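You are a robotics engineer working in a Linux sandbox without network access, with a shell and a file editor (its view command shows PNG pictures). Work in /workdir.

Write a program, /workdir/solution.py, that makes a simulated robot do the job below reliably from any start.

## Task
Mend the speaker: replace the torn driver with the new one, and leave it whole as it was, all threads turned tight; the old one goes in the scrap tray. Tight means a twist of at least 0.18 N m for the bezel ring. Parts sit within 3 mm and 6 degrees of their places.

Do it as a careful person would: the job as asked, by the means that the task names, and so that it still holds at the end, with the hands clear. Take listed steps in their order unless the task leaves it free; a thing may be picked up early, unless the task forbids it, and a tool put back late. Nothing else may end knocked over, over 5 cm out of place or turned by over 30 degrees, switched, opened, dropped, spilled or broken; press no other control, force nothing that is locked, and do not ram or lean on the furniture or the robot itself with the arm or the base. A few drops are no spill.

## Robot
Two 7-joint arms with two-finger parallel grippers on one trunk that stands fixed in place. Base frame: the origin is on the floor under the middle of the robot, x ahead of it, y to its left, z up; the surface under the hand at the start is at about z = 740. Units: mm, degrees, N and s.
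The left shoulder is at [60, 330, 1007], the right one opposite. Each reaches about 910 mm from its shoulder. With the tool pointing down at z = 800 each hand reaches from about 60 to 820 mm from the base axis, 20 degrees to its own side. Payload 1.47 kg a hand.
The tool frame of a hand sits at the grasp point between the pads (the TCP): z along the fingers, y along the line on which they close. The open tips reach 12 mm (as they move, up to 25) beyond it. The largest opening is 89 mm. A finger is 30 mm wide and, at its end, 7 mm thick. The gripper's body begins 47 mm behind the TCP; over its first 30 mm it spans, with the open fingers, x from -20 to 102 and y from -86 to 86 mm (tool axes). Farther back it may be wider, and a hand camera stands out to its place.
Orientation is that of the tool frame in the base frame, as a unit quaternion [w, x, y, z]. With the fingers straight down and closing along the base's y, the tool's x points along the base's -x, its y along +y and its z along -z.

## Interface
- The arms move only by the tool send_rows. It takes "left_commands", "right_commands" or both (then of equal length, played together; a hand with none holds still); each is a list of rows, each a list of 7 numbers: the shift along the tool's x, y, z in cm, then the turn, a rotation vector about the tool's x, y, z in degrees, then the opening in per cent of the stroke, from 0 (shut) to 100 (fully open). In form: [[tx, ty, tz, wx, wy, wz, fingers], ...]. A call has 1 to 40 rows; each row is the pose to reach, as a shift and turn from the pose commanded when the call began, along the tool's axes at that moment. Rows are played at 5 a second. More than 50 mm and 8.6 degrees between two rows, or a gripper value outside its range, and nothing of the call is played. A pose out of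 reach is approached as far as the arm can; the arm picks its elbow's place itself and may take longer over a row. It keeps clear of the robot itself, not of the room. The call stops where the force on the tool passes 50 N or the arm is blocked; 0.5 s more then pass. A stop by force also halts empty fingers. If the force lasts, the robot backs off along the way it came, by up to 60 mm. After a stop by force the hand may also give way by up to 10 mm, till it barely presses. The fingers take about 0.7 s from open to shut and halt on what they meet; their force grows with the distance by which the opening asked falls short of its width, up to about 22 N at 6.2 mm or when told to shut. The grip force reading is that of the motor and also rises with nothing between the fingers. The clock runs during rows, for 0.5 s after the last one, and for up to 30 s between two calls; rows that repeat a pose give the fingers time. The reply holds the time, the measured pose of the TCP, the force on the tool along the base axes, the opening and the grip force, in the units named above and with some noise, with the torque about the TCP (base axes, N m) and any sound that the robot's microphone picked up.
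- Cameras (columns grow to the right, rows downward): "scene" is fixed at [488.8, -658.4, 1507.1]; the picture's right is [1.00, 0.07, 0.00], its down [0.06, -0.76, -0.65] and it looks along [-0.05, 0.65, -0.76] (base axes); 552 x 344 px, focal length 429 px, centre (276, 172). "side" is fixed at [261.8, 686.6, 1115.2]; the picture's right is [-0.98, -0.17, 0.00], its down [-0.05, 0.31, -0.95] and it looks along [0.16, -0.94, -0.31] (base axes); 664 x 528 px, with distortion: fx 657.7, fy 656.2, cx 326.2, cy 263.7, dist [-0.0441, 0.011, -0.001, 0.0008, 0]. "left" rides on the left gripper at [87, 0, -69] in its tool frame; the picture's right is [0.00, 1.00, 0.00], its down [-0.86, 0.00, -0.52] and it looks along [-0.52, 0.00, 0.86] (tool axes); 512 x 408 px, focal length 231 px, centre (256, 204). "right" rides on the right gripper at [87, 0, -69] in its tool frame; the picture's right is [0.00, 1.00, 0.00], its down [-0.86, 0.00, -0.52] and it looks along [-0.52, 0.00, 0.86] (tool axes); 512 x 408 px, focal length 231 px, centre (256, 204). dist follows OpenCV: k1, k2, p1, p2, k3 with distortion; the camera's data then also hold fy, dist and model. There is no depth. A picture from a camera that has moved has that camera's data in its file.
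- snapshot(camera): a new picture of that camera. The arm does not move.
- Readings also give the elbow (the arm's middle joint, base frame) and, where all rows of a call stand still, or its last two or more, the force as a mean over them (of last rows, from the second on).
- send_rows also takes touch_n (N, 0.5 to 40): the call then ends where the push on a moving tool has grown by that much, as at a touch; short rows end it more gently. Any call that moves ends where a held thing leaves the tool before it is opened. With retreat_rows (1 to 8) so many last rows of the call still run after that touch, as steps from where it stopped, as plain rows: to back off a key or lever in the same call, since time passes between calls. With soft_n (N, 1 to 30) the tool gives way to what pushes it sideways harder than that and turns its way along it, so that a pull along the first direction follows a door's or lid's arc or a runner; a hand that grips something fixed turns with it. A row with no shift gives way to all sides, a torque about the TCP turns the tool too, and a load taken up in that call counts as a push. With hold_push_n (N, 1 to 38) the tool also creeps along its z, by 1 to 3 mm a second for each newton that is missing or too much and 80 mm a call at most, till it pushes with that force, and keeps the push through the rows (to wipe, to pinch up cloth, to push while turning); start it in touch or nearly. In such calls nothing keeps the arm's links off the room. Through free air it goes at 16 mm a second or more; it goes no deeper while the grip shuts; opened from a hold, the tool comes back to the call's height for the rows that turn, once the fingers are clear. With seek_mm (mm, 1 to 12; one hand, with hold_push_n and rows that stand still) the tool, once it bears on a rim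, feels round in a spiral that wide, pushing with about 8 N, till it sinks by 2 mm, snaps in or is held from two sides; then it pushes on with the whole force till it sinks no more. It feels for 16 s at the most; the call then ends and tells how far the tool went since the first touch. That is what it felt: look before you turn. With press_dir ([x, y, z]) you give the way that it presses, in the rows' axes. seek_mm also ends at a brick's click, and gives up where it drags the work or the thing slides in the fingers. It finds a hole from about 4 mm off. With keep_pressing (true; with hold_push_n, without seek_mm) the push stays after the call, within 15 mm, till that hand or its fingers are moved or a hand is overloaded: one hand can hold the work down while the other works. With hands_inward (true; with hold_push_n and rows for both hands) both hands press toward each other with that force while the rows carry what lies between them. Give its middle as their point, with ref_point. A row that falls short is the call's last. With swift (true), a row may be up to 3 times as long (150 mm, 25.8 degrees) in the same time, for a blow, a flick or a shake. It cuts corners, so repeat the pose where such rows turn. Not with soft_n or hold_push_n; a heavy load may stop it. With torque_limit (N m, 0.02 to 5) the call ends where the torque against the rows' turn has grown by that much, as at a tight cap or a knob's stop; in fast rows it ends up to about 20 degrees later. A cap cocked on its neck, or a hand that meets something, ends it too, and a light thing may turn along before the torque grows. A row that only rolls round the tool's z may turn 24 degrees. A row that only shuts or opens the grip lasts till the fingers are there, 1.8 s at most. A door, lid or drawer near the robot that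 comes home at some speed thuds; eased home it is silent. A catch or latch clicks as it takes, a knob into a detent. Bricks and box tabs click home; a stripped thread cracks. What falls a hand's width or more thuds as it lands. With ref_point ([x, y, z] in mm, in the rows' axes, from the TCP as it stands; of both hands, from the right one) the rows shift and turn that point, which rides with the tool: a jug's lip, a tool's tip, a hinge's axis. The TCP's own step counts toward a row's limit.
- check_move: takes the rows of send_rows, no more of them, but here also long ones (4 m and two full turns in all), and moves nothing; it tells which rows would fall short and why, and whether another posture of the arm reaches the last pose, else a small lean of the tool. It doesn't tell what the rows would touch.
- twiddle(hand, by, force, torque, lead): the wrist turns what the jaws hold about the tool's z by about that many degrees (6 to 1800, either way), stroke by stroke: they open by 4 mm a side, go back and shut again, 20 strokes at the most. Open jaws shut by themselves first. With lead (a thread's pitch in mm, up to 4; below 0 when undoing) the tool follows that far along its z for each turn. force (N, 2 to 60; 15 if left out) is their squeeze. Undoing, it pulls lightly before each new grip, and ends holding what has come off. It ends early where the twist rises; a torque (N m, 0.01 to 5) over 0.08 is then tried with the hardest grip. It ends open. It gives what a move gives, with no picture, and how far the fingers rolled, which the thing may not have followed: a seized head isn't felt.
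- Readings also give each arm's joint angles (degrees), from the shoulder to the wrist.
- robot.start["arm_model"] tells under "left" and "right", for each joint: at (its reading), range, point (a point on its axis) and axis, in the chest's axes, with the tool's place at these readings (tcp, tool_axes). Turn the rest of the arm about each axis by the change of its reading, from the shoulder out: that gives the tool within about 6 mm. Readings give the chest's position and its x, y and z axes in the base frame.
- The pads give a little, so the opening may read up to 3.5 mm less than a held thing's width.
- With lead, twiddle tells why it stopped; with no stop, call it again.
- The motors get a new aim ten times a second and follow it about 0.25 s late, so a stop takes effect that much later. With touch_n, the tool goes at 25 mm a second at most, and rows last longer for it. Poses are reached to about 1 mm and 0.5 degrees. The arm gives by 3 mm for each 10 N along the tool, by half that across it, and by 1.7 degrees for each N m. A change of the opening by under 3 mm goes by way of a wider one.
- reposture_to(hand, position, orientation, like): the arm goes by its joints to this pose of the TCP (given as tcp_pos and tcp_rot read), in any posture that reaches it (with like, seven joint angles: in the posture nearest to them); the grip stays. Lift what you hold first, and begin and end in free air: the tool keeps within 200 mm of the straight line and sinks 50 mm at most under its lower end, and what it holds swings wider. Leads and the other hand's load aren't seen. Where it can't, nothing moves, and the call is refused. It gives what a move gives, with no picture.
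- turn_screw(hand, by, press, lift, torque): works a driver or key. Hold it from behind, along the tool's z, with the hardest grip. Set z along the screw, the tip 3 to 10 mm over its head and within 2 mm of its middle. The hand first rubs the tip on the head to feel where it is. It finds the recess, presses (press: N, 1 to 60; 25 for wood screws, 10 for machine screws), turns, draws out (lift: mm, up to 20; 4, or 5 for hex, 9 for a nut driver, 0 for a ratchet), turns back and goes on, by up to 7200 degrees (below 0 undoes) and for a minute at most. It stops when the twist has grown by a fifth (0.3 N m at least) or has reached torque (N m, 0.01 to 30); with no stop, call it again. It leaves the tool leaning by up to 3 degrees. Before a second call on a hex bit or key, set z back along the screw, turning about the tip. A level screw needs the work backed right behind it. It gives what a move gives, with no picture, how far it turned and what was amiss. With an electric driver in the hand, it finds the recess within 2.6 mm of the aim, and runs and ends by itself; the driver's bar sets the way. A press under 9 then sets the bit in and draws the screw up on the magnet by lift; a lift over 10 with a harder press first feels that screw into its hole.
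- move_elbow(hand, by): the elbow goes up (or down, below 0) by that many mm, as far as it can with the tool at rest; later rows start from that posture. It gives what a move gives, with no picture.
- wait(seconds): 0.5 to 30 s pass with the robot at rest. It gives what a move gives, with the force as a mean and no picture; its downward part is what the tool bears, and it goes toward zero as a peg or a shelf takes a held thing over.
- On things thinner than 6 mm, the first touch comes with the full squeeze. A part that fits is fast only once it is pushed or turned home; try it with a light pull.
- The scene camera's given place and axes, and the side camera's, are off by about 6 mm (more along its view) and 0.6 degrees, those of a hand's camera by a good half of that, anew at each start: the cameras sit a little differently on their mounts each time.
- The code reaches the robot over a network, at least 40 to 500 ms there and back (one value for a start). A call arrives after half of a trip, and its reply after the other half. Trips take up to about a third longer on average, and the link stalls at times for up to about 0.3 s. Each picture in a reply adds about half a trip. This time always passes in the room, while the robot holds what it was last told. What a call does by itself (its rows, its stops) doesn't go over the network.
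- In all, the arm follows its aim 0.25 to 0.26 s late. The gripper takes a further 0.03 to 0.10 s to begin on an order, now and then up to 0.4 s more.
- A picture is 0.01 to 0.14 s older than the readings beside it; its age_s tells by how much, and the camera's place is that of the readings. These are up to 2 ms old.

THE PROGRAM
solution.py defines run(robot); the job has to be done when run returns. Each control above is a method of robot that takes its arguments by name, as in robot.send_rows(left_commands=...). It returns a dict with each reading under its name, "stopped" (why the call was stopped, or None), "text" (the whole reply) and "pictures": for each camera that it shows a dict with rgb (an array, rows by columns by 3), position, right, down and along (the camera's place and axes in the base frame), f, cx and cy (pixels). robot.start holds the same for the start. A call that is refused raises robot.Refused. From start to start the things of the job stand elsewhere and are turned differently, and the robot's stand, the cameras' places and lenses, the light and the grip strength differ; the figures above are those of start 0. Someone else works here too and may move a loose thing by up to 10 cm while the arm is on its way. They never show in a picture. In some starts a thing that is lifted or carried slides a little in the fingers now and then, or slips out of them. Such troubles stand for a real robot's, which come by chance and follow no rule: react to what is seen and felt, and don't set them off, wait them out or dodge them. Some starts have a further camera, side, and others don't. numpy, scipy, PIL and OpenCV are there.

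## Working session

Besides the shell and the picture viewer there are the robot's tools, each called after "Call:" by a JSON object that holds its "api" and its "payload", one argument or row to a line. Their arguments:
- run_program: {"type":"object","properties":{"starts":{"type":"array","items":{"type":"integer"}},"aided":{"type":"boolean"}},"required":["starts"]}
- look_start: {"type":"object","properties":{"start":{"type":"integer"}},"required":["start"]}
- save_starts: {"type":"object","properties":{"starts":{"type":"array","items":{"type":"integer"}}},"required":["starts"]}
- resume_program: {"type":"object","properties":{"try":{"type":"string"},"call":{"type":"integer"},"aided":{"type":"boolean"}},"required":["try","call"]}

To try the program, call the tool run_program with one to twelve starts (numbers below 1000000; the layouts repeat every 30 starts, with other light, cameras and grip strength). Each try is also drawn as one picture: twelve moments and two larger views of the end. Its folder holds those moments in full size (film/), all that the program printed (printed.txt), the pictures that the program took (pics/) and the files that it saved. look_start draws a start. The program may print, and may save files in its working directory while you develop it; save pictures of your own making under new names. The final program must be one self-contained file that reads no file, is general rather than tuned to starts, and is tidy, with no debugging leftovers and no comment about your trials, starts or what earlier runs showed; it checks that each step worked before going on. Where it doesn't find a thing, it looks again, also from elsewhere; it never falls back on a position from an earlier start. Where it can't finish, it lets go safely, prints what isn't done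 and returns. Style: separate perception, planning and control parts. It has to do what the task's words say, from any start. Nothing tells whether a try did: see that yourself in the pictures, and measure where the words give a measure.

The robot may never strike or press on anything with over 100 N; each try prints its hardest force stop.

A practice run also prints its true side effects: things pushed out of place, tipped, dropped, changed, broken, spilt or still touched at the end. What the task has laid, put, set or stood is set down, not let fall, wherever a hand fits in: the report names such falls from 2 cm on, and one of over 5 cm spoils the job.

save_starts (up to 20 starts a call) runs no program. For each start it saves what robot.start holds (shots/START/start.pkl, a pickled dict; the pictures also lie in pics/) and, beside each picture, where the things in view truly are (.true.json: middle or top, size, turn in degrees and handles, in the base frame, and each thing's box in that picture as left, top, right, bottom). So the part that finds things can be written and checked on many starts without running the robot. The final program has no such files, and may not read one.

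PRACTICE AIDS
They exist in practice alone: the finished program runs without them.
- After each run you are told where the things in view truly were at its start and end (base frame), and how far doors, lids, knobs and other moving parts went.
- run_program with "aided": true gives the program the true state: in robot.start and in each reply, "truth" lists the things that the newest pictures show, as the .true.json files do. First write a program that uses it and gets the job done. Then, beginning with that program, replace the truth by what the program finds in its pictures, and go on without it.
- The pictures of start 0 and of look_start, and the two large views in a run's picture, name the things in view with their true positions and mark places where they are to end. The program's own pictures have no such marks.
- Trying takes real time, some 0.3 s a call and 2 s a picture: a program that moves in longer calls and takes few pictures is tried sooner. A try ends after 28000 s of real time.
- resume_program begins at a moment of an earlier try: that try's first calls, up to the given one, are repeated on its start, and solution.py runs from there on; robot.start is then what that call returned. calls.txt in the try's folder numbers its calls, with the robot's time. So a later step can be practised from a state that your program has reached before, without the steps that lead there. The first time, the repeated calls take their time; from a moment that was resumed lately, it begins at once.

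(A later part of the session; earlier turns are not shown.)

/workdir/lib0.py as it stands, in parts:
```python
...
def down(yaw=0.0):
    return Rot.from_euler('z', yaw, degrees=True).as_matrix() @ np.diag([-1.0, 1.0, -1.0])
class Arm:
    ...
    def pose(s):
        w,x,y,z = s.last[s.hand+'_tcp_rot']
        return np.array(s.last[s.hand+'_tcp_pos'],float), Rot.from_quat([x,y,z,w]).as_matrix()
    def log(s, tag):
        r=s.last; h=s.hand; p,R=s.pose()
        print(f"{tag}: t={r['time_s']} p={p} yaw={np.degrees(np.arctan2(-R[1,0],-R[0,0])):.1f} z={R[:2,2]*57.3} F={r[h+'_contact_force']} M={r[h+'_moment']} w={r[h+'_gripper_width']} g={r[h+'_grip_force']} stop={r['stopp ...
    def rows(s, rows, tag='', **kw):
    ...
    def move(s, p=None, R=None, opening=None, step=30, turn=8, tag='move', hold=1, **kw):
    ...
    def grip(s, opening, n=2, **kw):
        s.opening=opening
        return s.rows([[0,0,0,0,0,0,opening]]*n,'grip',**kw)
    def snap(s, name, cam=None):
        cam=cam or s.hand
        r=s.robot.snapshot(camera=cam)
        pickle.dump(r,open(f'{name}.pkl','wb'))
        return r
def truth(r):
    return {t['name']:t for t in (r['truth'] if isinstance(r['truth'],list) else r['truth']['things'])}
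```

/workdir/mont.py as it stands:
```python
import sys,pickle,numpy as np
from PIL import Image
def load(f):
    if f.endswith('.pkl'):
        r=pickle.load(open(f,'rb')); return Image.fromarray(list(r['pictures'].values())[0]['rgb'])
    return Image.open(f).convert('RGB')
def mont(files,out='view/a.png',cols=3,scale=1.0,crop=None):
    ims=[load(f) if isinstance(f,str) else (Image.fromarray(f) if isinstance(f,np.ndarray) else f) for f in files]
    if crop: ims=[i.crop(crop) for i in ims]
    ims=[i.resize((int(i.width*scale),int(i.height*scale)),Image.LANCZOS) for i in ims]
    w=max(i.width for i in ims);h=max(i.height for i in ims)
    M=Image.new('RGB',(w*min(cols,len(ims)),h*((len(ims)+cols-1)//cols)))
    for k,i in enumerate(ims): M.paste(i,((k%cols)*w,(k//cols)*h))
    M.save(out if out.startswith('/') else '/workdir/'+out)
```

```bash
cd /workdir; grep -E '^(move|TOUCH|grip|\{|stopped|\[)' runs/004_start0/printed.txt | cut -c1-150 | head -32; python3 -c "
from mont import *
R='runs/004_start0/'
mont([R+n+'.pkl' for n in ['r1','r3','r4','g1','g2','g3']],cols=3,scale=1.2,crop=(60,80,452,408))"
```

```text
move: t=108.2 p=[509.9 -59.9 875.4] yaw=50.1 z=[-0.48 -0.6 ] F=[0.0, 0.0, -0.8] M=[-0.02, 0.0, 0.0] w=59.1 g=21.4 stop=None pics=[]
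move: t=110.5 p=[ 400.8 -220.5  879.6] yaw=0.2 z=[-0.11 -0.  ] F=[-0.3, 0.4, 0.2] M=[0.04, 0.03, -0.01] w=59.1 g=21.6 stop=None pics=[]
move: t=112.1 p=[ 400.  -220.3  790. ] yaw=-0.2 z=[ 0.11 -0.  ] F=[0.0, 0.1, -0.5] M=[-0.03, 0.02, -0.01] w=59.1 g=21.4 stop=None pics=[]
move: t=115.0 p=[ 399.7 -219.7  761.9] yaw=-0.2 z=[ 0.11 -0.  ] F=[-0.4, 0.5, 0.8] M=[-0.01, -0.02, 0.0] w=59.1 g=21.8 stop=stopped in row 11 (right h
stopped in row 11 (right hand): the force on the tool changed by as much as was asked; the commanded pose now lies on the row's line, as far along as 
grip: t=116.4 p=[ 399.7 -219.7  761.9] yaw=-0.2 z=[ 0.11 -0.  ] F=[0.4, 0.0, 0.6] M=[-0.03, -0.01, -0.02] w=70.9 g=0.0 stop=None pics=[]
grip: t=117.6 p=[ 399.7 -219.7  761.9] yaw=-0.2 z=[ 0.11 -0.  ] F=[-0.1, -0.7, -0.2] M=[0.0, 0.01, -0.02] w=88.9 g=0.0 stop=None pics=[]
{'name': 'bezel ring', 'centre': [400.0, -220.0, 755.0], 'size': [59.0, 59.0, 30.0], 'yaw': -91.0, 'tilt': 0, 'foot_top_z': [740.0, 770.0]}
move: t=119.0 p=[ 399.6 -219.3  810.2] yaw=0.3 z=[0.11 0.  ] F=[0.4, 0.0, -0.1] M=[0.0, -0.01, -0.03] w=88.9 g=0.1 stop=None pics=[]
move: t=120.7 p=[ 400.  -329.9  798.9] yaw=-0.1 z=[0.   0.23] F=[-0.1, -0.2, 1.0] M=[-0.01, -0.03, -0.02] w=88.9 g=0.0 stop=None pics=[]
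move: t=122.3 p=[ 399.1 -330.7  775.9] yaw=0.1 z=[-0.23 -0.23] F=[0.4, 0.7, -0.8] M=[0.0, -0.02, 0.02] w=88.9 g=0.1 stop=None pics=[]
TOUCH 100: t=128.0 p=[ 401.2 -329.   752.5] yaw=0.2 z=[-0.23 -0.23] F=[-0.8, 0.8, 0.1] M=[0.0, 0.03, 0.03] w=88.9 g=0.1 stop=stopped in row 26 (right 
[-0.29, 0.16, 0.18]
move: t=130.9 p=[ 398.9 -330.9  776. ] yaw=-0.1 z=[0.34 0.11] F=[0.3, 0.3, 0.0] M=[-0.02, -0.01, 0.0] w=76.2 g=0.1 stop=None pics=[]
TOUCH 85: t=135.7 p=[ 400.2 -330.1  757. ] yaw=-0.1 z=[0.34 0.11] F=[0.6, 0.5, -0.3] M=[-0.03, 0.03, 0.03] w=76.2 g=0.1 stop=stopped in row 20 (right 
[0.47, -0.17, 0.48]
move: t=138.5 p=[ 399.5 -330.1  774.9] yaw=-0.1 z=[-0.23  0.11] F=[-0.1, -1.1, 0.3] M=[0.02, -0.03, 0.0] w=62.1 g=0.2 stop=None pics=[]
TOUCH 70: t=142.4 p=[ 400.  -330.3  760.7] yaw=-0.1 z=[-0.23  0.11] F=[-0.3, 0.2, 0.4] M=[0.0, 0.02, -0.04] w=62.1 g=0.0 stop=stopped in row 16 (right
[-0.17, 0.1, -0.05]
move: t=145.2 p=[ 399.5 -330.6  775.6] yaw=0.2 z=[-0.11 -0.23] F=[0.4, 0.4, -0.3] M=[0.01, -0.01, -0.04] w=52.9 g=0.1 stop=None pics=[]
TOUCH 60: t=148.9 p=[ 401.2 -329.5  762.5] yaw=0.2 z=[-0.11 -0.11] F=[-0.1, 0.1, -0.4] M=[0.04, 0.0, 0.05] w=53.2 g=0.0 stop=stopped in row 15 (right 
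[0.2, 0.06, -0.09]
move: t=151.7 p=[ 399.2 -330.1  774.1] yaw=-0.1 z=[0.   0.11] F=[-0.5, -0.2, 0.2] M=[-0.02, -0.01, 0.05] w=48.0 g=0.1 stop=None pics=[]
TOUCH 54: t=155.2 p=[ 399.4 -330.2  763.1] yaw=-0.1 z=[0.   0.11] F=[-0.7, 0.0, 0.6] M=[0.0, -0.04, 0.01] w=48.0 g=0.1 stop=stopped in row 14 (right h
[0.08, 0.0, 0.44]
move: t=158.0 p=[ 399.4 -330.1  774.9] yaw=-0.1 z=[0.   0.11] F=[-0.5, 0.1, 0.3] M=[-0.04, 0.0, -0.01] w=35.1 g=0.0 stop=None pics=[]
TOUCH 40: t=161.2 p=[ 399.7 -329.7  764.6] yaw=-0.1 z=[0. 0.] F=[0.0, -0.3, 0.1] M=[-0.03, 0.01, -0.02] w=35.1 g=0.0 stop=stopped in row 13 (right han
[0.03, 0.09, 0.4]
move: t=164.0 p=[ 399.8 -330.1  775.2] yaw=-0.1 z=[0.   0.11] F=[0.1, -0.2, -0.8] M=[0.0, -0.04, 0.0] w=0.0 g=17.2 stop=None pics=[]
TOUCH 0: t=167.3 p=[ 400.3 -330.4  764.5] yaw=0.2 z=[ 0.   -0.23] F=[-0.9, -0.3, -0.6] M=[0.01, -0.02, 0.01] w=0.0 g=17.4 stop=stopped in row 14 (righ
[0.01, -0.14, -0.1]
move: t=170.2 p=[ 400.  -328.9  879.1] yaw=0.1 z=[ 0.   -0.23] F=[0.6, 0.7, 0.7] M=[0.03, 0.01, 0.0] w=88.8 g=0.0 stop=None pics=[]
```

View /workdir/view/a.png

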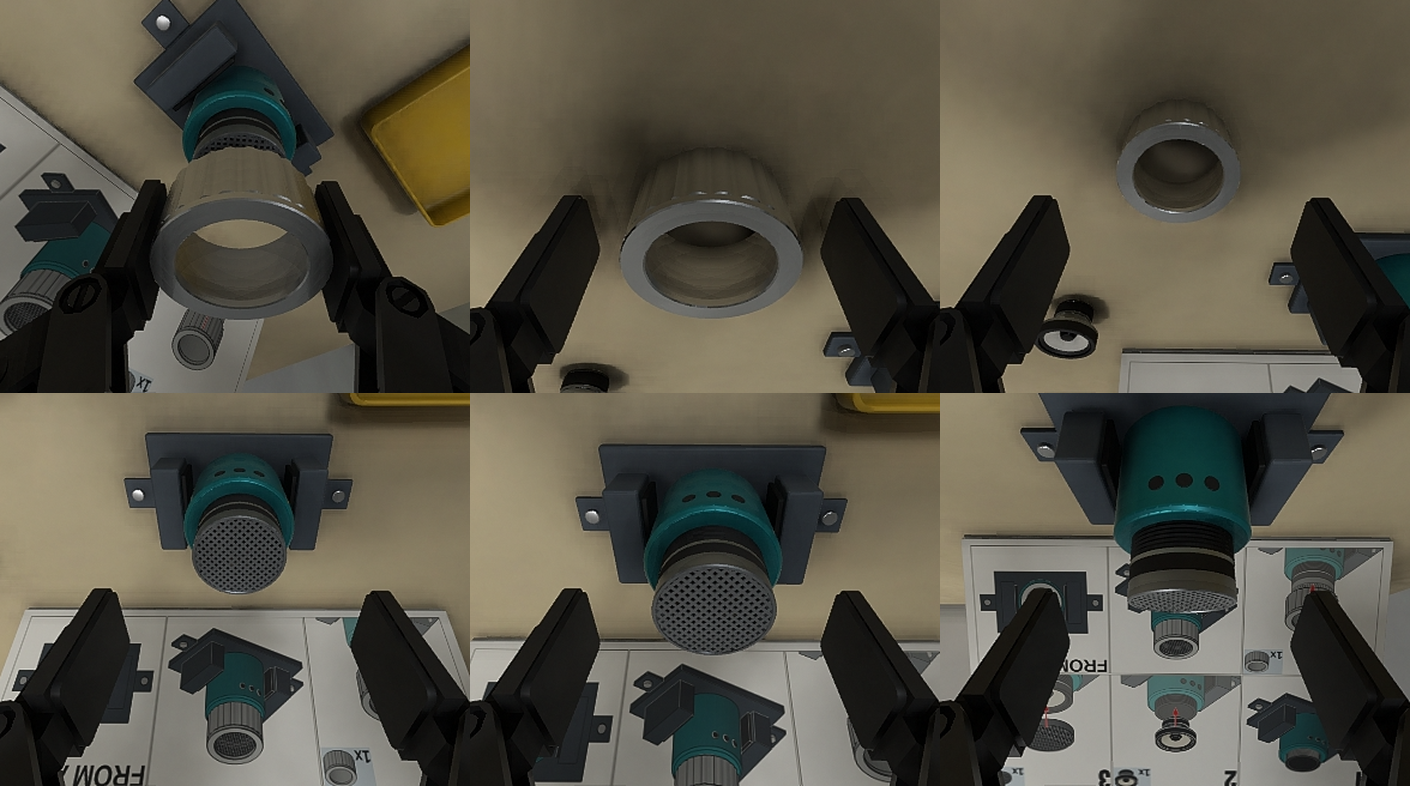

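```bash
cd /workdir; cat >> lib0.py <<'E'
def fine(a,p,R,n=3,tol=0.35):
    for i in range(n):
        q,Q=a.pose()
        if np.linalg.norm(q-p)<tol and np.linalg.norm(Rot.from_matrix(Q.T@R).as_rotvec(degrees=True))<0.3: break
        a.move(p,R,tag='  fine')
def tr(a,name,tag):
    r=a.snap(tag); T=truth(r)
    for n in name: print('   TRUTH',n,{k:v for k,v in T.get(n,{}).items() if k in('centre','yaw','tilt','foot_top_z')})
E
sed -i "s/ stop={r\['stopped'\]} pics={list(r.get('pictures',{}))}/ stop={str(r['stopped'])[:70]}/" lib0.py
cat > exp.py <<'E'
def run(robot):
    c=np.array([510,-60.]); D=down()
    a=Arm(robot,'right')
    P=lambda xy,z: np.array([xy[0],xy[1],z],float)
    def pick(xy,z,tag,names):
        a.move(P(xy,z+20),D,opening=70); a.move(P(xy,z),D,step=8); fine(a,P(xy,z),D)
        a.grip(0,2); tr(a,names,tag+'a'); a.move(P(xy,z+40),D,step=8); tr(a,names,tag+'b')
    def place(xy,z,tag,names):
        a.move(P(xy,z+12),D); fine(a,P(xy,z+12),D); tr(a,names,tag+'c')
        a.move(P(xy,z-4),D,step=1.5,touch_n=3,tag='TOUCH'); a.grip(66,2); tr(a,names,tag+'d'); a.move(P(xy,z+35),D,step=12); tr(a,names,tag+'e')
    g=(400,-310)
    pick(c,848.7,'G',['round grille','torn driver'])
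    a.move(P(g,885),D); place(g,764.7,'G',['round grille'])
    a.move(P(g,885),D); a.move(P(c,885),D); tr(a,[],'torn')
    pick(c,840.7,'T',['torn driver'])
    a.move(P((390,68),885),D); place((390,68),788.7,'T',['torn driver'])
    a.move(P((390,68),885),D); a.move(P(c,880),D); tr(a,[],'empty1'); a.move(P(c,840),D); tr(a,[],'empty2'); a.move(P(c,885),D)
    d=(566,-306)
    a.move(P(d,885),D); pick(d,784.7,'D',['driver']); a.move(P(d,885),D); a.move(P(c,885),D); place(c,840.7,'D',['driver'])
    a.move(P(c,885),D);a.move(P(g,885),D); pick(g,764.7,'H',['round grille']); a.move(P(g,885),D); a.move(P(c,885),D); place(c,848.7,'H',['round grille','driver'])
    a.move(P(c,885),D); r=(400,-220); a.move(P(r,885),D)
    a.move(P(r,790),D,opening=85); a.move(P(r,768),D,step=8); fine(a,P(r,768),D); a.grip(0,2); tr(a,['bezel ring'],'Ra')
    a.move(P(r,885),D); a.move(P(c,885),D); a.move(P(c,866),D); fine(a,P(c,866),D); tr(a,['bezel ring'],'Rb')
    a.move(P(c,832),D,step=1.5,touch_n=4,tag='TOUCH'); tr(a,['bezel ring','round grille'],'Rc')
    for k in range(2):
        a.last=robot.twiddle(hand='right',by=1500,force=20,lead=2,torque=0.3); a.log('tw'); print(a.last['text'].split('chest axes')[1]); tr(a,['bezel ring','round grille'],f'Rd{k}')
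    p,R=a.pose()
    a.move(P(c,885),R,opening=90)
E
cat lib0.py exp.py > solution.py
```

```text
(no output)
```

Call:
{"api": "resume_program", "payload": {
  "try": "004_start0",
  "call": 66,
  "aided": true
}}

```text
start 0: the program ran to its end; ended at 394 s after 117 calls; force stops 0; side effects: can torn was dropped, not set down; picture: runs/005_start0/film.png
truly, at the start (base frame, mm): driver middle [566.0, -306.0, 754.0], turned -153.0 degrees; round grille middle [510.0, -60.0, 828.0], turned -90.0 degrees; bezel ring middle [510.0, -60.0, 820.0], turned -90.0 degrees; torn driver middle [510.0, -60.0, 810.0], turned -90.0 degrees; can scrap top [390.0, 68.0, 744.0], turned -90.0 degrees; scrap tray middle [390.0, 68.0, 752.0], turned -90.0 degrees; leaflet middle [728.0, -61.0, 873.0], turned -90.0 degrees
truly, at the end (base frame, mm): driver middle [511.0, -59.0, 810.0], turned -153.0 degrees; round grille middle [509.0, -59.0, 828.0], turned -92.0 degrees; bezel ring middle [510.0, -60.0, 820.0], turned -28.0 degrees; torn driver middle [388.0, 110.0, 764.0], turned 67.0 degrees; can scrap top [388.0, 68.0, 744.0], turned -89.0 degrees; leaflet middle [728.0, -61.0, 873.0], turned -90.0 degrees; scrap tray middle [388.0, 68.0, 752.0], turned -89.0 degrees
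 ] F=[-0.6, -0.2, -1.2] M=[-0.01, 0.01, -0.03] w=58.9 g=21.7 stop=None
   TRUTH bezel ring {'centre': [400.0, -220.0, 755.0], 'yaw': -90.0, 'tilt': 0, 'foot_top_z': [740.0, 770.0]}
move: t=293.7 p=[ 399.  -221.9  885.1] yaw=0.2 z=[0.11 0.11] F=[-0.2, -0.3, -0.3] M=[0.02, -0.01, -0.03] w=58.9 g=22.4 stop=None
move: t=295.9 p=[509.9 -59.1 885.7] yaw=0.2 z=[0.11 0.11] F=[-0.8, -0.7, -0.7] M=[-0.04, 0.0, 0.0] w=58.9 g=22.3 stop=None
move: t=296.9 p=[510.6 -59.  865. ] yaw=-0.3 z=[-0.46  0.12] F=[0.3, 0.2, -1.1] M=[0.01, 0.0, 0.01] w=58.9 g=22.1 stop=None
  fine: t=297.9 p=[510.2 -60.4 866.3] yaw=0.1 z=[0.11 0.11] F=[-0.2, 0.0, -0.1] M=[0.02, 0.02, -0.02] w=58.9 g=21.9 stop=None
  fine: t=298.9 p=[508.9 -60.2 866.4] yaw=0.1 z=[ 0.23 -0.46] F=[-0.2, 0.9, -0.8] M=[-0.01, 0.01, 0.0] w=58.9 g=22.0 stop=None
  fine: t=299.9 p=[510.6 -59.6 866. ] yaw=-0.3 z=[0.11 0.11] F=[0.1, -1.0, -0.2] M=[-0.04, 0.01, 0.01] w=58.9 g=21.6 stop=None
   TRUTH bezel ring {'centre': [510.0, -59.0, 853.0], 'yaw': -91.0, 'tilt': 0, 'foot_top_z': [838.0, 868.0]}
TOUCH: t=302.1 p=[511.3 -59.9 859.7] yaw=-0.3 z=[0.11 0.11] F=[-0.3, 0.5, 0.3] M=[0.01, 0.03, 0.03] w=58.9 g=22.4 stop=stopped in row 7 (right hand): the force on the tool changed by as muc
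   TRUTH bezel ring {'centre': [511.0, -60.0, 847.0], 'yaw': -91.0, 'tilt': 0, 'foot_top_z': [832.0, 862.0]}
   TRUTH round grille {'centre': [510.0, -60.0, 828.0], 'yaw': -89.0, 'tilt': 0, 'foot_top_z': [824.0, 832.0]}
tw: t=365.0 p=[509.6 -60.  854. ] yaw=69.1 z=[ 0.73 -0.05] F=[-0.4, -0.3, -1.0] M=[-0.01, -0.01, -0.01] w=73.8 g=0.2 stop=None
: [[1.0, 0.0, 0.0], [0.0, 1.0, 0.0], [0.0, 0.0, 1.0]]
fingers rolled: 1190.0
strokes: 7
   TRUTH bezel ring {'centre': [510.0, -60.0, 821.0], 'yaw': 155.0, 'tilt': 0, 'foot_top_z': [806.0, 836.0]}
   TRUTH round grille {'centre': [509.0, -59.0, 828.0], 'yaw': -92.0, 'tilt': 0, 'foot_top_z': [824.0, 832.0]}
tw: t=392.6 p=[505.5 -56.4 858.6] yaw=-110.8 z=[0.98 0.4 ] F=[-1.0, 0.7, 0.3] M=[-0.02, 0.03, 0.02] w=0.0 g=16.3 stop=the grip shut on nothing
: [[1.0, 0.0, 0.0], [0.0, 1.0, 0.0], [0.0, 0.0, 1.0]]
fingers rolled: 180.0
strokes: 2
stopped: the grip shut on nothing
   TRUTH bezel ring {'centre': [510.0, -60.0, 820.0], 'yaw': -28.0, 'tilt': 0, 'foot_top_z': [805.0, 835.0]}
   TRUTH round grille {'centre': [509.0, -59.0, 828.0], 'yaw': -92.0, 'tilt': 0, 'foot_top_z': [824.0, 832.0]}
move: t=393.9 p=[510.4 -59.7 885.5] yaw=-111.0 z=[0.6  0.14] F=[0.2, -0.2, 0.5] M=[0.04, 0.03, -0.04] w=79.8 g=0.0 stop=None
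```

```bash
cd /workdir; cat runs/005_start0/printed.txt | sed -E "s/ M=\[[^]]*\]//; s/'//g; s/stop=None//; s/foot_top_z/z/; s/stopped in row//" | cut -c1-130 | head -112; python3 -c "
from mont import *
R='runs/005_start0/'
mont([R+n+'.pkl' for n in ['Gb','Ge','torn','Ta','Tb','Tc','Td','Te','empty1','empty2','Db','De']],cols=4,scale=1.1,crop=(60,80,452,408))"
```

```text
move: t=178.4 p=[509.6 -59.9 868.6] yaw=0.1 z=[-0.34 -0.23] F=[0.3, 0.6, -0.3] w=61.9 g=0.1 
move: t=179.8 p=[509.8 -59.3 847.7] yaw=0.1 z=[0.11 0.23] F=[-0.3, 1.0, -0.5] w=61.9 g=0.0 
  fine: t=180.9 p=[509.9 -59.4 848.9] yaw=0.1 z=[0.11 0.23] F=[0.1, 0.4, 0.2] w=61.9 g=0.0 
  fine: t=181.9 p=[510.1 -60.6 848.9] yaw=0.1 z=[ 0.23 -0.34] F=[-0.1, -0.6, -0.4] w=61.9 g=0.0 
  fine: t=182.9 p=[510.3 -60.6 848.9] yaw=-0.5 z=[-0.34  0.23] F=[0.1, -0.1, 0.6] w=61.9 g=0.0 
grip: t=184.6 p=[510.2 -60.6 848.9] yaw=-0.5 z=[-0.34  0.23] F=[-0.2, -0.7, -0.2] w=47.8 g=22.2 
   TRUTH round grille {centre: [510.0, -61.0, 828.0], yaw: -90.0, tilt: 0, z: [824.0, 832.0]}
   TRUTH torn driver {centre: [510.0, -60.0, 810.0], yaw: -90.0, tilt: 0, z: [796.0, 824.0]}
move: t=186.5 p=[509.5 -59.1 887.6] yaw=0.1 z=[-0.23 -0.34] F=[0.0, 1.1, 0.5] w=47.8 g=21.7 
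   TRUTH round grille {centre: [509.0, -59.0, 867.0], yaw: -89.0, tilt: 0, z: [862.0, 871.0]}
   TRUTH torn driver {centre: [510.0, -60.0, 810.0], yaw: -90.0, tilt: 0, z: [796.0, 824.0]}
move: t=189.5 p=[ 400.7 -313.   884.9] yaw=0.1 z=[0.34 0.23] F=[-0.6, 0.5, 0.8] w=47.8 g=22.0 
move: t=191.1 p=[ 399.8 -308.7  777.4] yaw=0.1 z=[-0.23  0.11] F=[0.5, 0.6, -0.1] w=47.8 g=22.0 
  fine: t=192.1 p=[ 400.1 -309.9  776.5] yaw=0.1 z=[0.34 0.11] F=[0.0, -0.8, -0.1] w=47.8 g=21.8 
  fine: t=193.1 p=[ 400.3 -310.1  776.4] yaw=-0.5 z=[-0.23  0.12] F=[0.8, -0.3, -0.5] w=47.8 g=21.7 
  fine: t=194.1 p=[ 400.3 -309.9  776.4] yaw=0.1 z=[-0.23 -0.46] F=[-0.7, 0.7, -0.7] w=47.8 g=22.3 
   TRUTH round grille {centre: [400.0, -310.0, 755.0], yaw: -89.0, tilt: 1, z: [751.0, 760.0]}
TOUCH: t=196.8 p=[ 399.6 -310.1  765.1] yaw=0.1 z=[ 0.11 -0.11] F=[0.8, 1.2, 0.9] w=47.8 g=22.1 stop= 10 (right hand): the force o
grip: t=198.0 p=[ 399.6 -310.1  765.1] yaw=0.2 z=[ 0.11 -0.11] F=[0.1, 0.6, 0.0] w=59.4 g=0.1 
   TRUTH round grille {centre: [399.0, -310.0, 744.0], yaw: -89.0, tilt: 0, z: [740.0, 748.0]}
move: t=199.5 p=[ 399.7 -310.3  799.4] yaw=0.1 z=[0.23 0.34] F=[-1.1, -1.4, 0.0] w=59.4 g=0.0 
   TRUTH round grille {centre: [399.0, -310.0, 744.0], yaw: -89.0, tilt: 0, z: [740.0, 748.0]}
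move: t=201.1 p=[ 399.7 -308.8  885.5] yaw=-0.2 z=[-0.   -0.11] F=[-0.2, -0.3, 0.6] w=59.4 g=0.1 
move: t=203.9 p=[511.  -60.3 884.4] yaw=-0.2 z=[-0.12 -0.23] F=[0.2, -0.8, -0.2] w=59.4 g=0.1 
move: t=205.1 p=[509.2 -60.1 861.3] yaw=0.2 z=[-0.12  0.34] F=[0.5, 0.8, 0.6] w=61.8 g=0.0 
move: t=206.5 p=[510.9 -60.9 841.2] yaw=0.0 z=[ 0.34 -0.23] F=[-0.3, -0.6, 0.8] w=61.8 g=0.1 
  fine: t=207.5 p=[509.9 -60.2 840.9] yaw=0.0 z=[-0.23  0.34] F=[0.6, -0.5, 0.3] w=61.8 g=0.1 
  fine: t=208.5 p=[510.3 -60.  840.1] yaw=0.1 z=[-0.23 -0.23] F=[-0.2, 0.5, 0.5] w=61.8 g=0.1 
  fine: t=209.5 p=[509.8 -58.8 841.2] yaw=0.1 z=[ 0.34 -0.23] F=[0.1, -1.1, -0.1] w=61.8 g=0.1 
grip: t=211.2 p=[509.7 -58.7 841.3] yaw=0.1 z=[ 0.34 -0.11] F=[-0.8, 0.4, -0.5] w=47.9 g=22.6 
   TRUTH torn driver {centre: [510.0, -59.0, 810.0], yaw: -90.0, tilt: 0, z: [796.0, 824.0]}
move: t=213.2 p=[509.6 -61.  880.4] yaw=0.1 z=[-0.11 -0.23] F=[-1.1, 0.1, -0.1] w=47.9 g=21.6 
   TRUTH torn driver {centre: [510.0, -61.0, 849.0], yaw: -90.0, tilt: 0, z: [835.0, 863.0]}
move: t=214.9 p=[430.9  25.7 884.6] yaw=-0.3 z=[0.23 0.46] F=[-0.2, 0.2, -1.2] w=47.9 g=21.9 
move: t=215.7 p=[431.3  25.3 884.3] yaw=-0.3 z=[0.23 0.46] F=[0.1, 0.3, -1.4] w=47.9 g=21.8 
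  fine: t=216.5 p=[431.3  25.3 884.3] yaw=-0.3 z=[0.23 0.46] F=[0.1, 0.6, -1.1] w=47.9 g=21.9 
  fine: t=217.3 p=[431.3  25.3 884.3] yaw=-0.3 z=[0.23 0.46] F=[-0.6, 0.3, -0.4] w=47.9 g=21.2 
  fine: t=218.1 p=[431.3  25.3 884.3] yaw=-0.3 z=[0.23 0.46] F=[0.5, -0.1, -0.7] w=47.9 g=22.3 
   TRUTH torn driver {centre: [431.0, 25.0, 853.0], yaw: -90.0, tilt: 1, z: [839.0, 867.0]}
TOUCH: t=219.3 p=[431.3  25.2 883.2] yaw=-0.3 z=[0.23 0.46] F=[-0.7, -0.2, -0.2] w=47.9 g=22.3 
grip: t=220.5 p=[431.3  25.2 883.2] yaw=-0.3 z=[0.23 0.46] F=[0.1, 0.3, -0.2] w=58.9 g=0.1 
   TRUTH torn driver {centre: [388.0, 110.0, 764.0], yaw: 67.0, tilt: 67, z: [736.0, 793.0]}
move: t=221.5 p=[431.3  25.2 883.2] yaw=-0.3 z=[0.23 0.46] F=[-0.2, 0.3, -0.3] w=58.9 g=0.1 
   TRUTH torn driver {centre: [388.0, 110.0, 764.0], yaw: 67.0, tilt: 67, z: [736.0, 793.0]}
move: t=222.4 p=[431.3  25.2 883.2] yaw=-0.3 z=[0.23 0.46] F=[-0.2, -0.9, 0.3] w=58.9 g=0.0 
move: t=224.0 p=[510.  -60.3 879.8] yaw=0.2 z=[-0.34 -0.12] F=[0.2, -0.1, -0.2] w=58.9 g=0.2 
move: t=225.4 p=[509.9 -60.5 839.7] yaw=-0.5 z=[ 0.11 -0.23] F=[-0.4, -1.0, -0.3] w=58.9 g=0.1 
move: t=226.7 p=[511.2 -59.9 884.2] yaw=0.1 z=[ 0.11 -0.23] F=[0.2, 0.3, 0.7] w=58.9 g=0.1 
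move: t=229.3 p=[ 565.3 -307.5  883. ] yaw=0.1 z=[0.11 0.46] F=[-0.2, 0.0, 0.5] w=58.9 g=0.1 
move: t=230.7 p=[ 567.1 -303.7  805.7] yaw=0.1 z=[-0.11 -0.23] F=[-0.4, -0.8, -0.1] w=62.3 g=0.2 
move: t=232.1 p=[ 565.4 -306.3  785.2] yaw=0.0 z=[-0.23  0.34] F=[0.1, 1.4, -0.3] w=62.3 g=0.0 
  fine: t=233.2 p=[ 566.2 -306.3  784.2] yaw=0.0 z=[ 0.34 -0.23] F=[0.0, -0.1, 0.1] w=61.5 g=0.0 
  fine: t=234.2 p=[ 565.2 -306.4  785.2] yaw=-0.0 z=[-0.23 -0.34] F=[0.4, 0.2, -0.6] w=62.2 g=0.2 
  fine: t=235.2 p=[ 565.7 -305.2  784. ] yaw=0.0 z=[-0.23  0.34] F=[0.2, 0.9, -0.5] w=61.5 g=0.1 
grip: t=236.6 p=[ 565.7 -305.2  784.2] yaw=0.0 z=[-0.23  0.34] F=[-0.1, -0.1, 0.2] w=47.2 g=22.2 
   TRUTH driver {centre: [566.0, -305.0, 754.0], yaw: -153.0, tilt: 0, z: [740.0, 768.0]}
move: t=238.8 p=[ 565.6 -306.6  824.4] yaw=-0.0 z=[0.23 0.34] F=[-0.4, -1.0, -0.3] w=47.2 g=21.9 
   TRUTH driver {centre: [566.0, -307.0, 794.0], yaw: -153.0, tilt: 0, z: [780.0, 808.0]}
move: t=240.3 p=[ 566.  -304.1  887. ] yaw=-0.0 z=[ 0.   -0.34] F=[0.2, -0.5, -0.2] w=47.2 g=22.0 
move: t=242.9 p=[511.  -61.3 882.7] yaw=0.0 z=[-0.11  0.11] F=[0.4, -0.1, 0.0] w=47.2 g=21.4 
move: t=244.1 p=[509.9 -61.1 853.2] yaw=-0.0 z=[0.23 0.  ] F=[-0.4, 0.4, -0.7] w=47.2 g=21.3 
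  fine: t=245.1 p=[510.  -60.2 852.8] yaw=-0.0 z=[-0.34  0.  ] F=[0.1, 0.2, -0.8] w=47.2 g=21.8 
  fine: t=246.2 p=[509.9 -59.2 852.5] yaw=-0.0 z=[0.23 0.  ] F=[-0.1, -0.5, -0.6] w=47.2 g=21.8 
  fine: t=247.2 p=[509.8 -60.2 852.5] yaw=-0.0 z=[0.23 0.  ] F=[0.7, -1.0, -0.8] w=47.2 g=22.4 
   TRUTH driver {centre: [510.0, -60.0, 822.0], yaw: -153.0, tilt: 1, z: [808.0, 837.0]}
TOUCH: t=250.2 p=[510.  -59.  840.4] yaw=0.1 z=[-0.34 -0.  ] F=[0.3, 0.4, 0.3] w=47.2 g=21.2 stop= 11 (right hand): the force on t
grip: t=251.4 p=[510.2 -60.1 840.5] yaw=0.1 z=[-0.34 -0.  ] F=[0.7, -0.6, 0.8] w=58.3 g=0.0 
   TRUTH driver {centre: [510.0, -59.0, 810.0], yaw: -153.0, tilt: 0, z: [796.0, 824.0]}
move: t=252.9 p=[509.2 -59.7 874.1] yaw=0.1 z=[0.34 0.  ] F=[-0.5, 0.6, -0.2] w=59.0 g=0.2 
   TRUTH driver {centre: [510.0, -59.0, 810.0], yaw: -153.0, tilt: 0, z: [796.0, 824.0]}
move: t=254.1 p=[510.7 -59.5 885.6] yaw=-0.5 z=[-0.23  0.  ] F=[0.2, -0.5, 0.3] w=59.0 g=0.0 
move: t=256.9 p=[ 399.8 -311.1  885.5] yaw=0.1 z=[ 0.   -0.23] F=[-0.1, 0.5, 0.5] w=59.0 g=0.0 
move: t=258.5 p=[ 401.8 -309.   783.6] yaw=0.1 z=[0.11 0.23] F=[0.4, -0.4, 0.3] w=62.7 g=0.0 
move: t=259.9 p=[ 399.3 -310.1  765.9] yaw=0.0 z=[ 0.11 -0.23] F=[0.3, -0.1, 0.7] w=62.7 g=0.3 
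  fine: t=260.9 p=[ 400.4 -309.6  765.3] yaw=0.1 z=[-0.34  0.11] F=[0.0, 0.4, 0.8] w=62.7 g=0.1 
  fine: t=261.9 p=[ 400.5 -310.6  764.4] yaw=0.1 z=[0.34 0.11] F=[0.3, -0.3, 0.3] w=62.4 g=0.0 
  fine: t=262.9 p=[ 399.4 -309.7  764.2] yaw=-0.5 z=[-0.23  0.12] F=[-0.3, -0.2, -0.8] w=63.0 g=0.0 
grip: t=265.1 p=[ 399.4 -309.7  764.1] yaw=-0.5 z=[-0.23  0.12] F=[0.0, -0.3, -0.6] w=47.8 g=22.5 
   TRUTH round grille {centre: [399.0, -310.0, 744.0], yaw: -89.0, tilt: 0, z: [740.0, 748.0]}
move: t=267.2 p=[ 399.3 -309.9  805.3] yaw=0.1 z=[-0.11  0.11] F=[0.2, -1.1, 0.0] w=47.8 g=21.6 
   TRUTH round grille {centre: [399.0, -310.0, 785.0], yaw: -89.0, tilt: 0, z: [781.0, 789.0]}
move: t=268.8 p=[ 398.4 -309.7  886.1] yaw=0.1 z=[ 0.   -0.34] F=[0.3, -0.4, -0.2] w=47.8 g=21.2 
move: t=271.8 p=[511.9 -60.6 884.6] yaw=0.1 z=[ 0.23 -0.11] F=[-1.2, -0.8, 0.1] w=47.8 g=21.5 
move: t=272.8 p=[510.1 -59.7 860.4] yaw=0.1 z=[0.11 0.34] F=[0.3, 1.1, 0.0] w=47.8 g=22.2 
  fine: t=273.8 p=[510.3 -60.2 860.9] yaw=-0.5 z=[-0.35 -0.34] F=[1.0, 0.5, 0.7] w=47.8 g=21.9 
  fine: t=274.8 p=[509.7 -60.1 861.1] yaw=-0.0 z=[0.11 0.34] F=[0.4, -0.4, -0.7] w=47.8 g=21.7 
  fine: t=275.8 p=[509.8 -60.2 861. ] yaw=0.0 z=[ 0.11 -0.23] F=[-0.9, -0.4, 0.0] w=47.8 g=21.8 
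   TRUTH round grille {centre: [510.0, -60.0, 841.0], yaw: -89.0, tilt: 1, z: [836.0, 845.0]}
   TRUTH driver {centre: [510.0, -59.0, 810.0], yaw: -153.0, tilt: 0, z: [796.0, 824.0]}
TOUCH: t=278.4 p=[509.9 -59.6 848.3] yaw=0.0 z=[ 0.11 -0.23] F=[-0.7, 0.1, 0.4] w=47.8 g=21.6 stop= 10 (right hand): the force on 
grip: t=279.6 p=[509.9 -59.6 848.3] yaw=0.0 z=[ 0.11 -0.23] F=[0.0, -0.4, 0.0] w=59.4 g=0.0 
   TRUTH round grille {centre: [510.0, -60.0, 828.0], yaw: -89.0, tilt: 0, z: [824.0, 832.0]}
   TRUTH driver {centre: [510.0, -59.0, 810.0], yaw: -153.0, tilt: 0, z: [796.0, 824.0]}
move: t=281.2 p=[510.  -60.2 884.3] yaw=0.1 z=[-0.    0.34] F=[-0.5, 0.1, 0.1] w=59.4 g=0.0 
   TRUTH round grille {centre: [510.0, -60.0, 828.0], yaw: -89.0, tilt: 0, z: [824.0, 832.0]}
   TRUTH driver {centre: [510.0, -59.0, 810.0], yaw: -153.0, tilt: 0, z: [796.0, 824.0]}
move: t=282.4 p=[510.1 -60.1 884.3] yaw=0.1 z=[ 0.11 -0.23] F=[-1.1, -0.7, 0.2] w=59.4 g=0.2 
move: t=284.6 p=[ 400.8 -219.1  885.7] yaw=0.1 z=[-0.23 -0.  ] F=[0.5, -0.3, -0.4] w=59.4 g=0.1 
move: t=286.2 p=[ 397.6 -219.8  790.7] yaw=0.2 z=[-0.23 -0.12] F=[0.2, 0.0, 0.6] w=75.8 g=0.0 
move: t=287.6 p=[ 400.1 -220.4  767.5] yaw=-0.3 z=[ 0.23 -0.  ] F=[0.1, -0.1, -1.0] w=75.8 g=0.0 
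  fine: t=288.6 p=[ 401.  -220.3  767.6] yaw=0.1 z=[0.23 0.  ] F=[-0.1, -0.5, -0.3] w=75.8 g=0.0 
  fine: t=289.6 p=[ 400.  -219.4  768.5] yaw=0.1 z=[-0.23 -0.  ] F=[0.1, 0.1, -0.6] w=75.8 g=0.1 
  fine: t=290.8 p=[ 401.2 -220.3  767.6] yaw=0.1 z=[-0.23 -0.  ] F=[-0.7, -0.5, -0.3] w=75.8 g=0.1 
grip: t=292.0 p=[ 400.7 -220.4  767.7] yaw=-0.3 z=[-0.11  0.  ] F=[-0.6, -0.2, -1.2] w=58.9 g=21.7 
   TRUTH bezel ring {centre: [400.0, -220.0, 755.0], yaw: -90.0, tilt: 0, z: [740.0, 770.0]}
move: t=293.7 p=[ 399.  -221.9  885.1] yaw=0.2 z=[0.11 0.11] F=[-0.2, -0.3, -0.3] w=58.9 g=22.4 
move: t=295.9 p=[509.9 -59.1 885.7] yaw=0.2 z=[0.11 0.11] F=[-0.8, -0.7, -0.7] w=58.9 g=22.3 
move: t=296.9 p=[510.6 -59.  865. ] yaw=-0.3 z=[-0.46  0.12] F=[0.3, 0.2, -1.1] w=58.9 g=22.1 
  fine: t=297.9 p=[510.2 -60.4 866.3] yaw=0.1 z=[0.11 0.11] F=[-0.2, 0.0, -0.1] w=58.9 g=21.9 
  fine: t=298.9 p=[508.9 -60.2 866.4] yaw=0.1 z=[ 0.23 -0.46] F=[-0.2, 0.9, -0.8] w=58.9 g=22.0 
  fine: t=299.9 p=[510.6 -59.6 866. ] yaw=-0.3 z=[0.11 0.11] F=[0.1, -1.0, -0.2] w=58.9 g=21.6 
   TRUTH bezel ring {centre: [510.0, -59.0, 853.0], yaw: -91.0, tilt: 0, z: [838.0, 868.0]}
```

View /workdir/view/a.png

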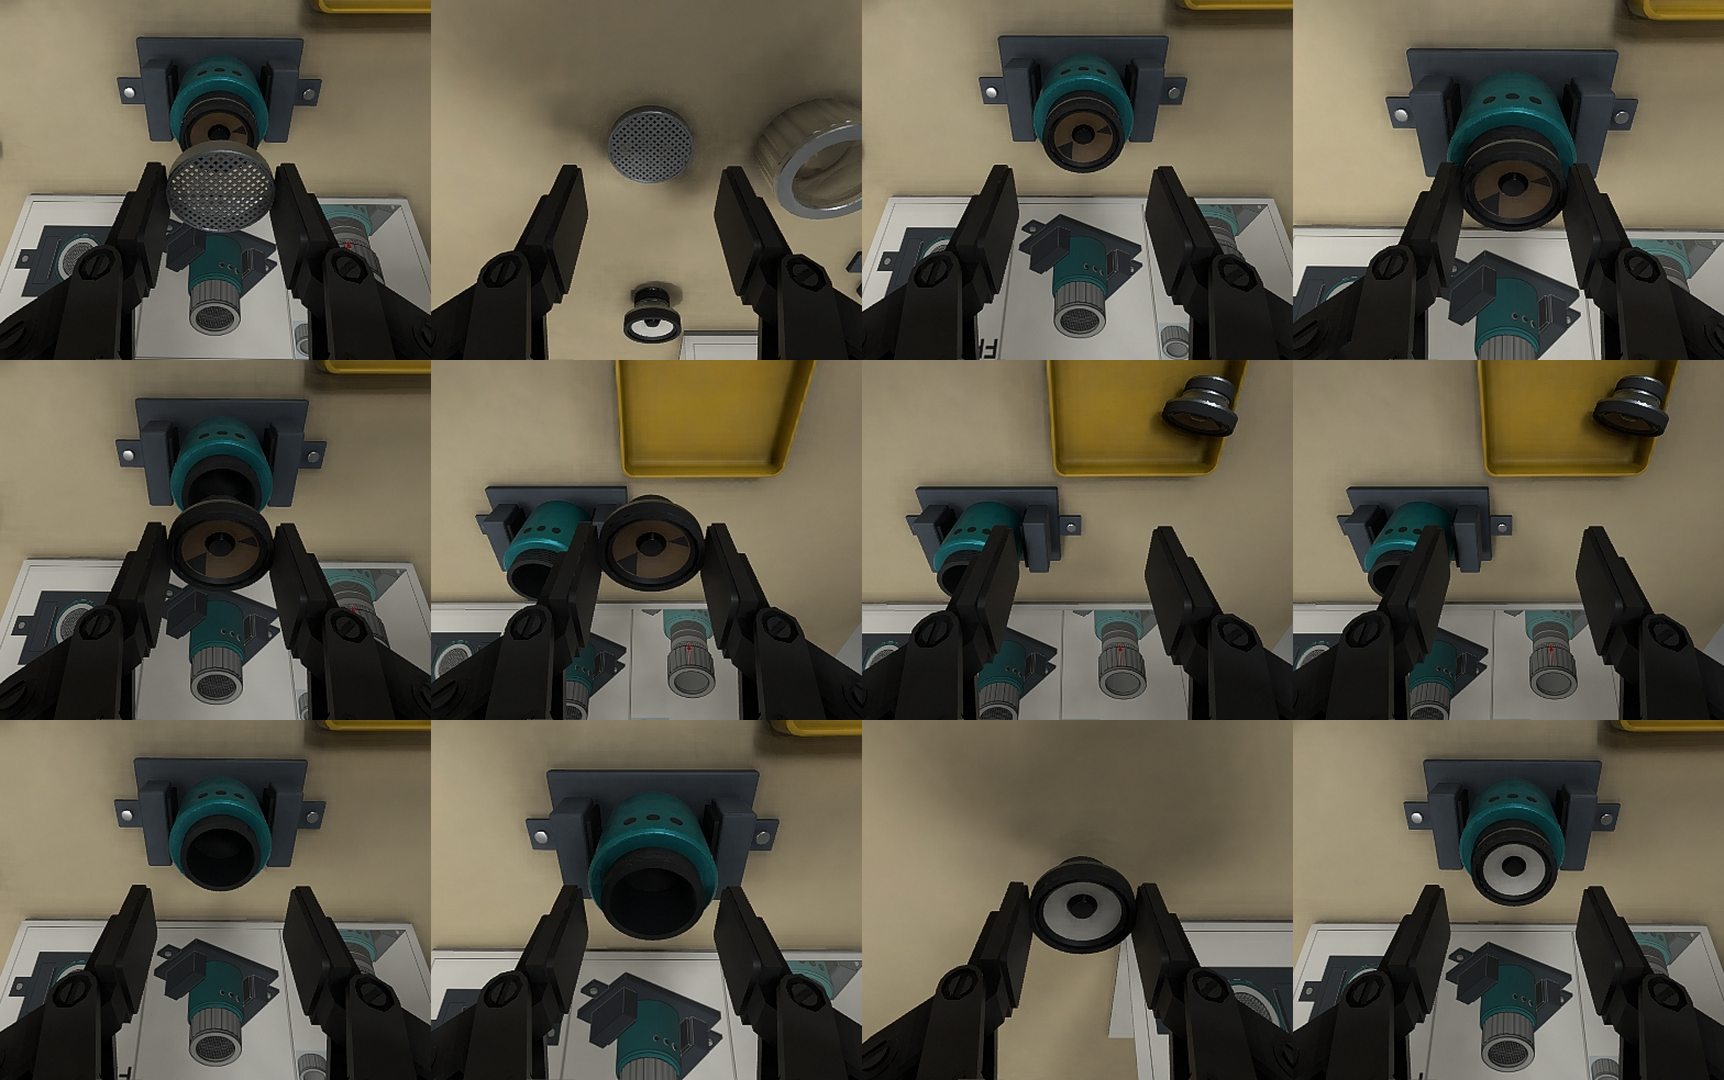

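```bash
cd /workdir; grep -n "" runs/005_start0/calls.txt | sed -n '168,186p' | cut -c1-60
cat > lib1.py <<'E'
class Arm2(Arm):
    def __init__(s,robot,hand):
        super().__init__(robot,hand); s.p,s.R=s.pose()
    def sync(s): s.p,s.R=s.pose()
    def move(s, p=None, R=None, opening=None, step=30, turn=8, tag='move', hold=1, **kw):
        p0,R0 = s.p,s.R
        p = p0 if p is None else np.array(p,float); R = R0 if R is None else R
        if opening is not None: s.opening = opening
        d = R0.T@(p-p0); w = Rot.from_matrix(R0.T@R).as_rotvec(degrees=True)
        n = max(1,int(np.ceil(max(np.linalg.norm(d)/step, np.linalg.norm(w)/turn))))
        n = min(n,40-hold)
        rows=[[*(d*k/n/10),*(w*k/n),s.opening] for k in list(range(1,n+1))+[n]*hold]
        r=s.robot.send_rows(**{s.hand+'_commands':[[float(v) for v in r] for r in rows]}, **kw); s.last=r
        s.p,s.R=p,R
        q,Q=s.pose()
        if r['stopped']:
            u=(p-p0)/max(1e-6,np.linalg.norm(p-p0)); s.p=p0+u*((q-p0)@u)
        if tag: print(tag,'cmd',s.p,'err',q-s.p,'rot',Rot.from_matrix(Q@s.R.T).as_rotvec(degrees=True),'F',r.get(s.hand+'_mean force',r[s.hand+'_contact_force']),str(r['stopped'])[:16])
        return r
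E

```

```text
168:168 292.0 s send_rows
169:169 292.1 s snapshot
170:170 293.7 s send_rows
171:171 295.9 s send_rows
172:172 296.9 s send_rows
173:173 297.9 s send_rows
174:174 298.9 s send_rows
175:175 299.9 s send_rows
176:176 300.0 s snapshot
177:177 302.1 s send_rows
178:178 302.2 s snapshot
179:179 365.0 s twiddle
180:180 365.1 s snapshot
181:181 392.6 s twiddle
182:182 392.7 s snapshot
183:183 393.9 s send_rows
```

```bash
cd /workdir; cat > exp.py <<'E'
def run(robot):
    c=np.array([510.5,-60.]); D=down()
    a=Arm2(robot,'right'); a.opening=0
    P=lambda xy,z: np.array([xy[0],xy[1],z],float)
    a.move(P(c,880),D,hold=2); a.move(P(c,868),D,hold=2); a.move(P(c,868),D,hold=2)
    for dx,dy in [(0.5,0),(1,0),(0.5,0),(0,0),(0,0.5),(0,1),(0,0)]:
        a.move(P(c+[dx,dy],868),D)
    for dx,dy in [(0,0),(0,0.8),(0,1.6),(0,2.4),(-1,0),(-2,0),(0,-1),(0,-2),(1,0),(0,0)]:
        a.move(P(c+[dx,dy],870),D,tag=''); a.move(P(c+[dx,dy],862),D,step=4,tag='pre')
        a.move(P(c+[dx,dy],836),D,step=1.5,touch_n=2,tag='TOUCH'); r=a.snap('x'); T=truth(r)
        print('     ',[T[n]['centre'] for n in ['bezel ring','round grille','driver'] if n in T], a.last['right_moment'])
        a.move(P(c+[dx,dy],866),D,step=5,tag='')
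    a.move(P(c,862),D,step=4,tag='pre');a.move(P(c,836),D,step=1.5,touch_n=2,tag='TOUCH')
    for k in range(12):
        a.last=robot.twiddle(hand='right',by=180,force=20,lead=2,torque=0.3); a.log('tw'); print(a.last['text'].split('1.0]]')[1].replace('\n',' | ')); tr(a,['bezel ring'],f'Rd{k}')
        if a.last['stopped']: break
E
cat lib0.py lib1.py exp.py > solution.py
```

```text
(no output)
```

Call:
{"api": "resume_program", "payload": {
  "try": "005_start0",
  "call": 171,
  "aided": true
}}

```text
start 0: the program ran to its end; ended at 477 s after 76 calls; force stops 0; side effects: can torn on the floor; can torn was dropped, not set down; picture: runs/006_start0/film.png
truly, at the start (base frame, mm): driver middle [566.0, -306.0, 754.0], turned -153.0 degrees; round grille middle [510.0, -60.0, 828.0], turned -90.0 degrees; bezel ring middle [510.0, -60.0, 820.0], turned -90.0 degrees; torn driver middle [510.0, -60.0, 810.0], turned -90.0 degrees; can scrap top [390.0, 68.0, 744.0], turned -90.0 degrees; scrap tray middle [390.0, 68.0, 752.0], turned -90.0 degrees; leaflet middle [728.0, -61.0, 873.0], turned -90.0 degrees
truly, at the end (base frame, mm): driver middle [509.0, -60.0, 810.0], turned -153.0 degrees; round grille middle [510.0, -59.0, 828.0], turned -89.0 degrees; bezel ring middle [510.0, -60.0, 820.0], turned -108.0 degrees; torn driver middle [180.0, -195.0, 20.0], turned -135.0 degrees; can scrap top [391.0, 66.0, 744.0], turned -90.0 degrees; scrap tray middle [391.0, 66.0, 752.0], turned -90.0 degrees; leaflet middle [728.0, -61.0, 873.0], turned -90.0 degrees
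1]
pre cmd [510.5 -60.  862. ] err [1.3 0.4 0. ] rot [0.   0.11 0.  ] F [0.8, 0.2, -1.0] None
TOUCH cmd [510.5 -60.  859. ] err [1.7 0.1 0. ] rot [0.   0.11 0.  ] F [0.3, 0.7, -0.1] stopped in row 4
      [[511.0, -60.0, 847.0], [510.0, -59.0, 828.0], [509.0, -60.0, 810.0]] [0.01, -0.01, 0.02]
pre cmd [510.5 -60.  862. ] err [ 1.6 -0.1  0.2] rot [0.   0.11 0.  ] F [0.4, -0.1, 0.3] None
TOUCH cmd [510.5 -60.  838.9] err [0.9 0.3 0. ] rot [0.   0.11 0.  ] F [-0.2, -0.3, -0.8] stopped in row 1
tw: t=379.8 p=[508.5 -59.9 837.6] yaw=-180.0 z=[-0.11 -0.  ] F=[0.1, 0.2, -0.2] M=[0.0, 0.01, -0.03] w=73.1 g=0.1 stop=None
 | fingers rolled: 180.0 | strokes: 2
   TRUTH bezel ring {'centre': [510.0, -60.0, 825.0], 'yaw': 89.0, 'tilt': 0, 'foot_top_z': [810.0, 840.0]}
tw: t=397.1 p=[509.7 -59.9 836.8] yaw=180.0 z=[-0.34 -0.11] F=[-1.4, -0.1, 0.0] M=[0.01, 0.03, -0.04] w=73.1 g=0.0 stop=None
 | fingers rolled: 180.0 | strokes: 3
   TRUTH bezel ring {'centre': [510.0, -60.0, 824.0], 'yaw': -91.0, 'tilt': 0, 'foot_top_z': [809.0, 839.0]}
tw: t=414.3 p=[509.9 -59.2 836.5] yaw=179.5 z=[-0.46 -0.11] F=[0.4, 0.2, 0.5] M=[0.03, -0.04, 0.01] w=73.1 g=0.0 stop=None
 | fingers rolled: 180.0 | strokes: 3
   TRUTH bezel ring {'centre': [510.0, -60.0, 823.0], 'yaw': 88.0, 'tilt': 0, 'foot_top_z': [808.0, 838.0]}
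tw: t=431.2 p=[510.6 -59.8 835.7] yaw=179.7 z=[-0.46  0.23] F=[-0.1, 0.3, 0.7] M=[0.01, 0.0, -0.01] w=73.1 g=0.1 stop=None
 | fingers rolled: 180.0 | strokes: 3
   TRUTH bezel ring {'centre': [510.0, -60.0, 822.0], 'yaw': -92.0, 'tilt': 0, 'foot_top_z': [807.0, 837.0]}
tw: t=448.1 p=[510.3 -59.9 834.6] yaw=178.9 z=[-0.68  0.35] F=[0.6, -0.2, -0.2] M=[0.0, -0.03, -0.01] w=73.1 g=0.0 stop=None
 | fingers rolled: 180.0 | strokes: 3
   TRUTH bezel ring {'centre': [510.0, -60.0, 821.0], 'yaw': 87.0, 'tilt': 0, 'foot_top_z': [806.0, 836.0]}
tw: t=465.0 p=[510.  -59.7 834. ] yaw=178.7 z=[-0.79  0.81] F=[0.4, 0.4, 0.7] M=[0.02, 0.02, -0.02] w=73.1 g=0.1 stop=None
 | fingers rolled: 180.0 | strokes: 3
   TRUTH bezel ring {'centre': [510.0, -60.0, 820.0], 'yaw': -93.0, 'tilt': 0, 'foot_top_z': [805.0, 835.0]}
tw: t=476.7 p=[510.  -59.8 833.5] yaw=168.5 z=[-1.    0.33] F=[-0.7, 0.2, -0.3] M=[-0.02, -0.02, 0.01] w=74.0 g=0.0 stop=the twist at the wrist rose to the torque asked for
 | fingers rolled: 1.0 | strokes: 2 | stopped: the twist at the wrist rose to the torque asked for
   TRUTH bezel ring {'centre': [510.0, -60.0, 820.0], 'yaw': -108.0, 'tilt': 0, 'foot_top_z': [805.0, 835.0]}
```

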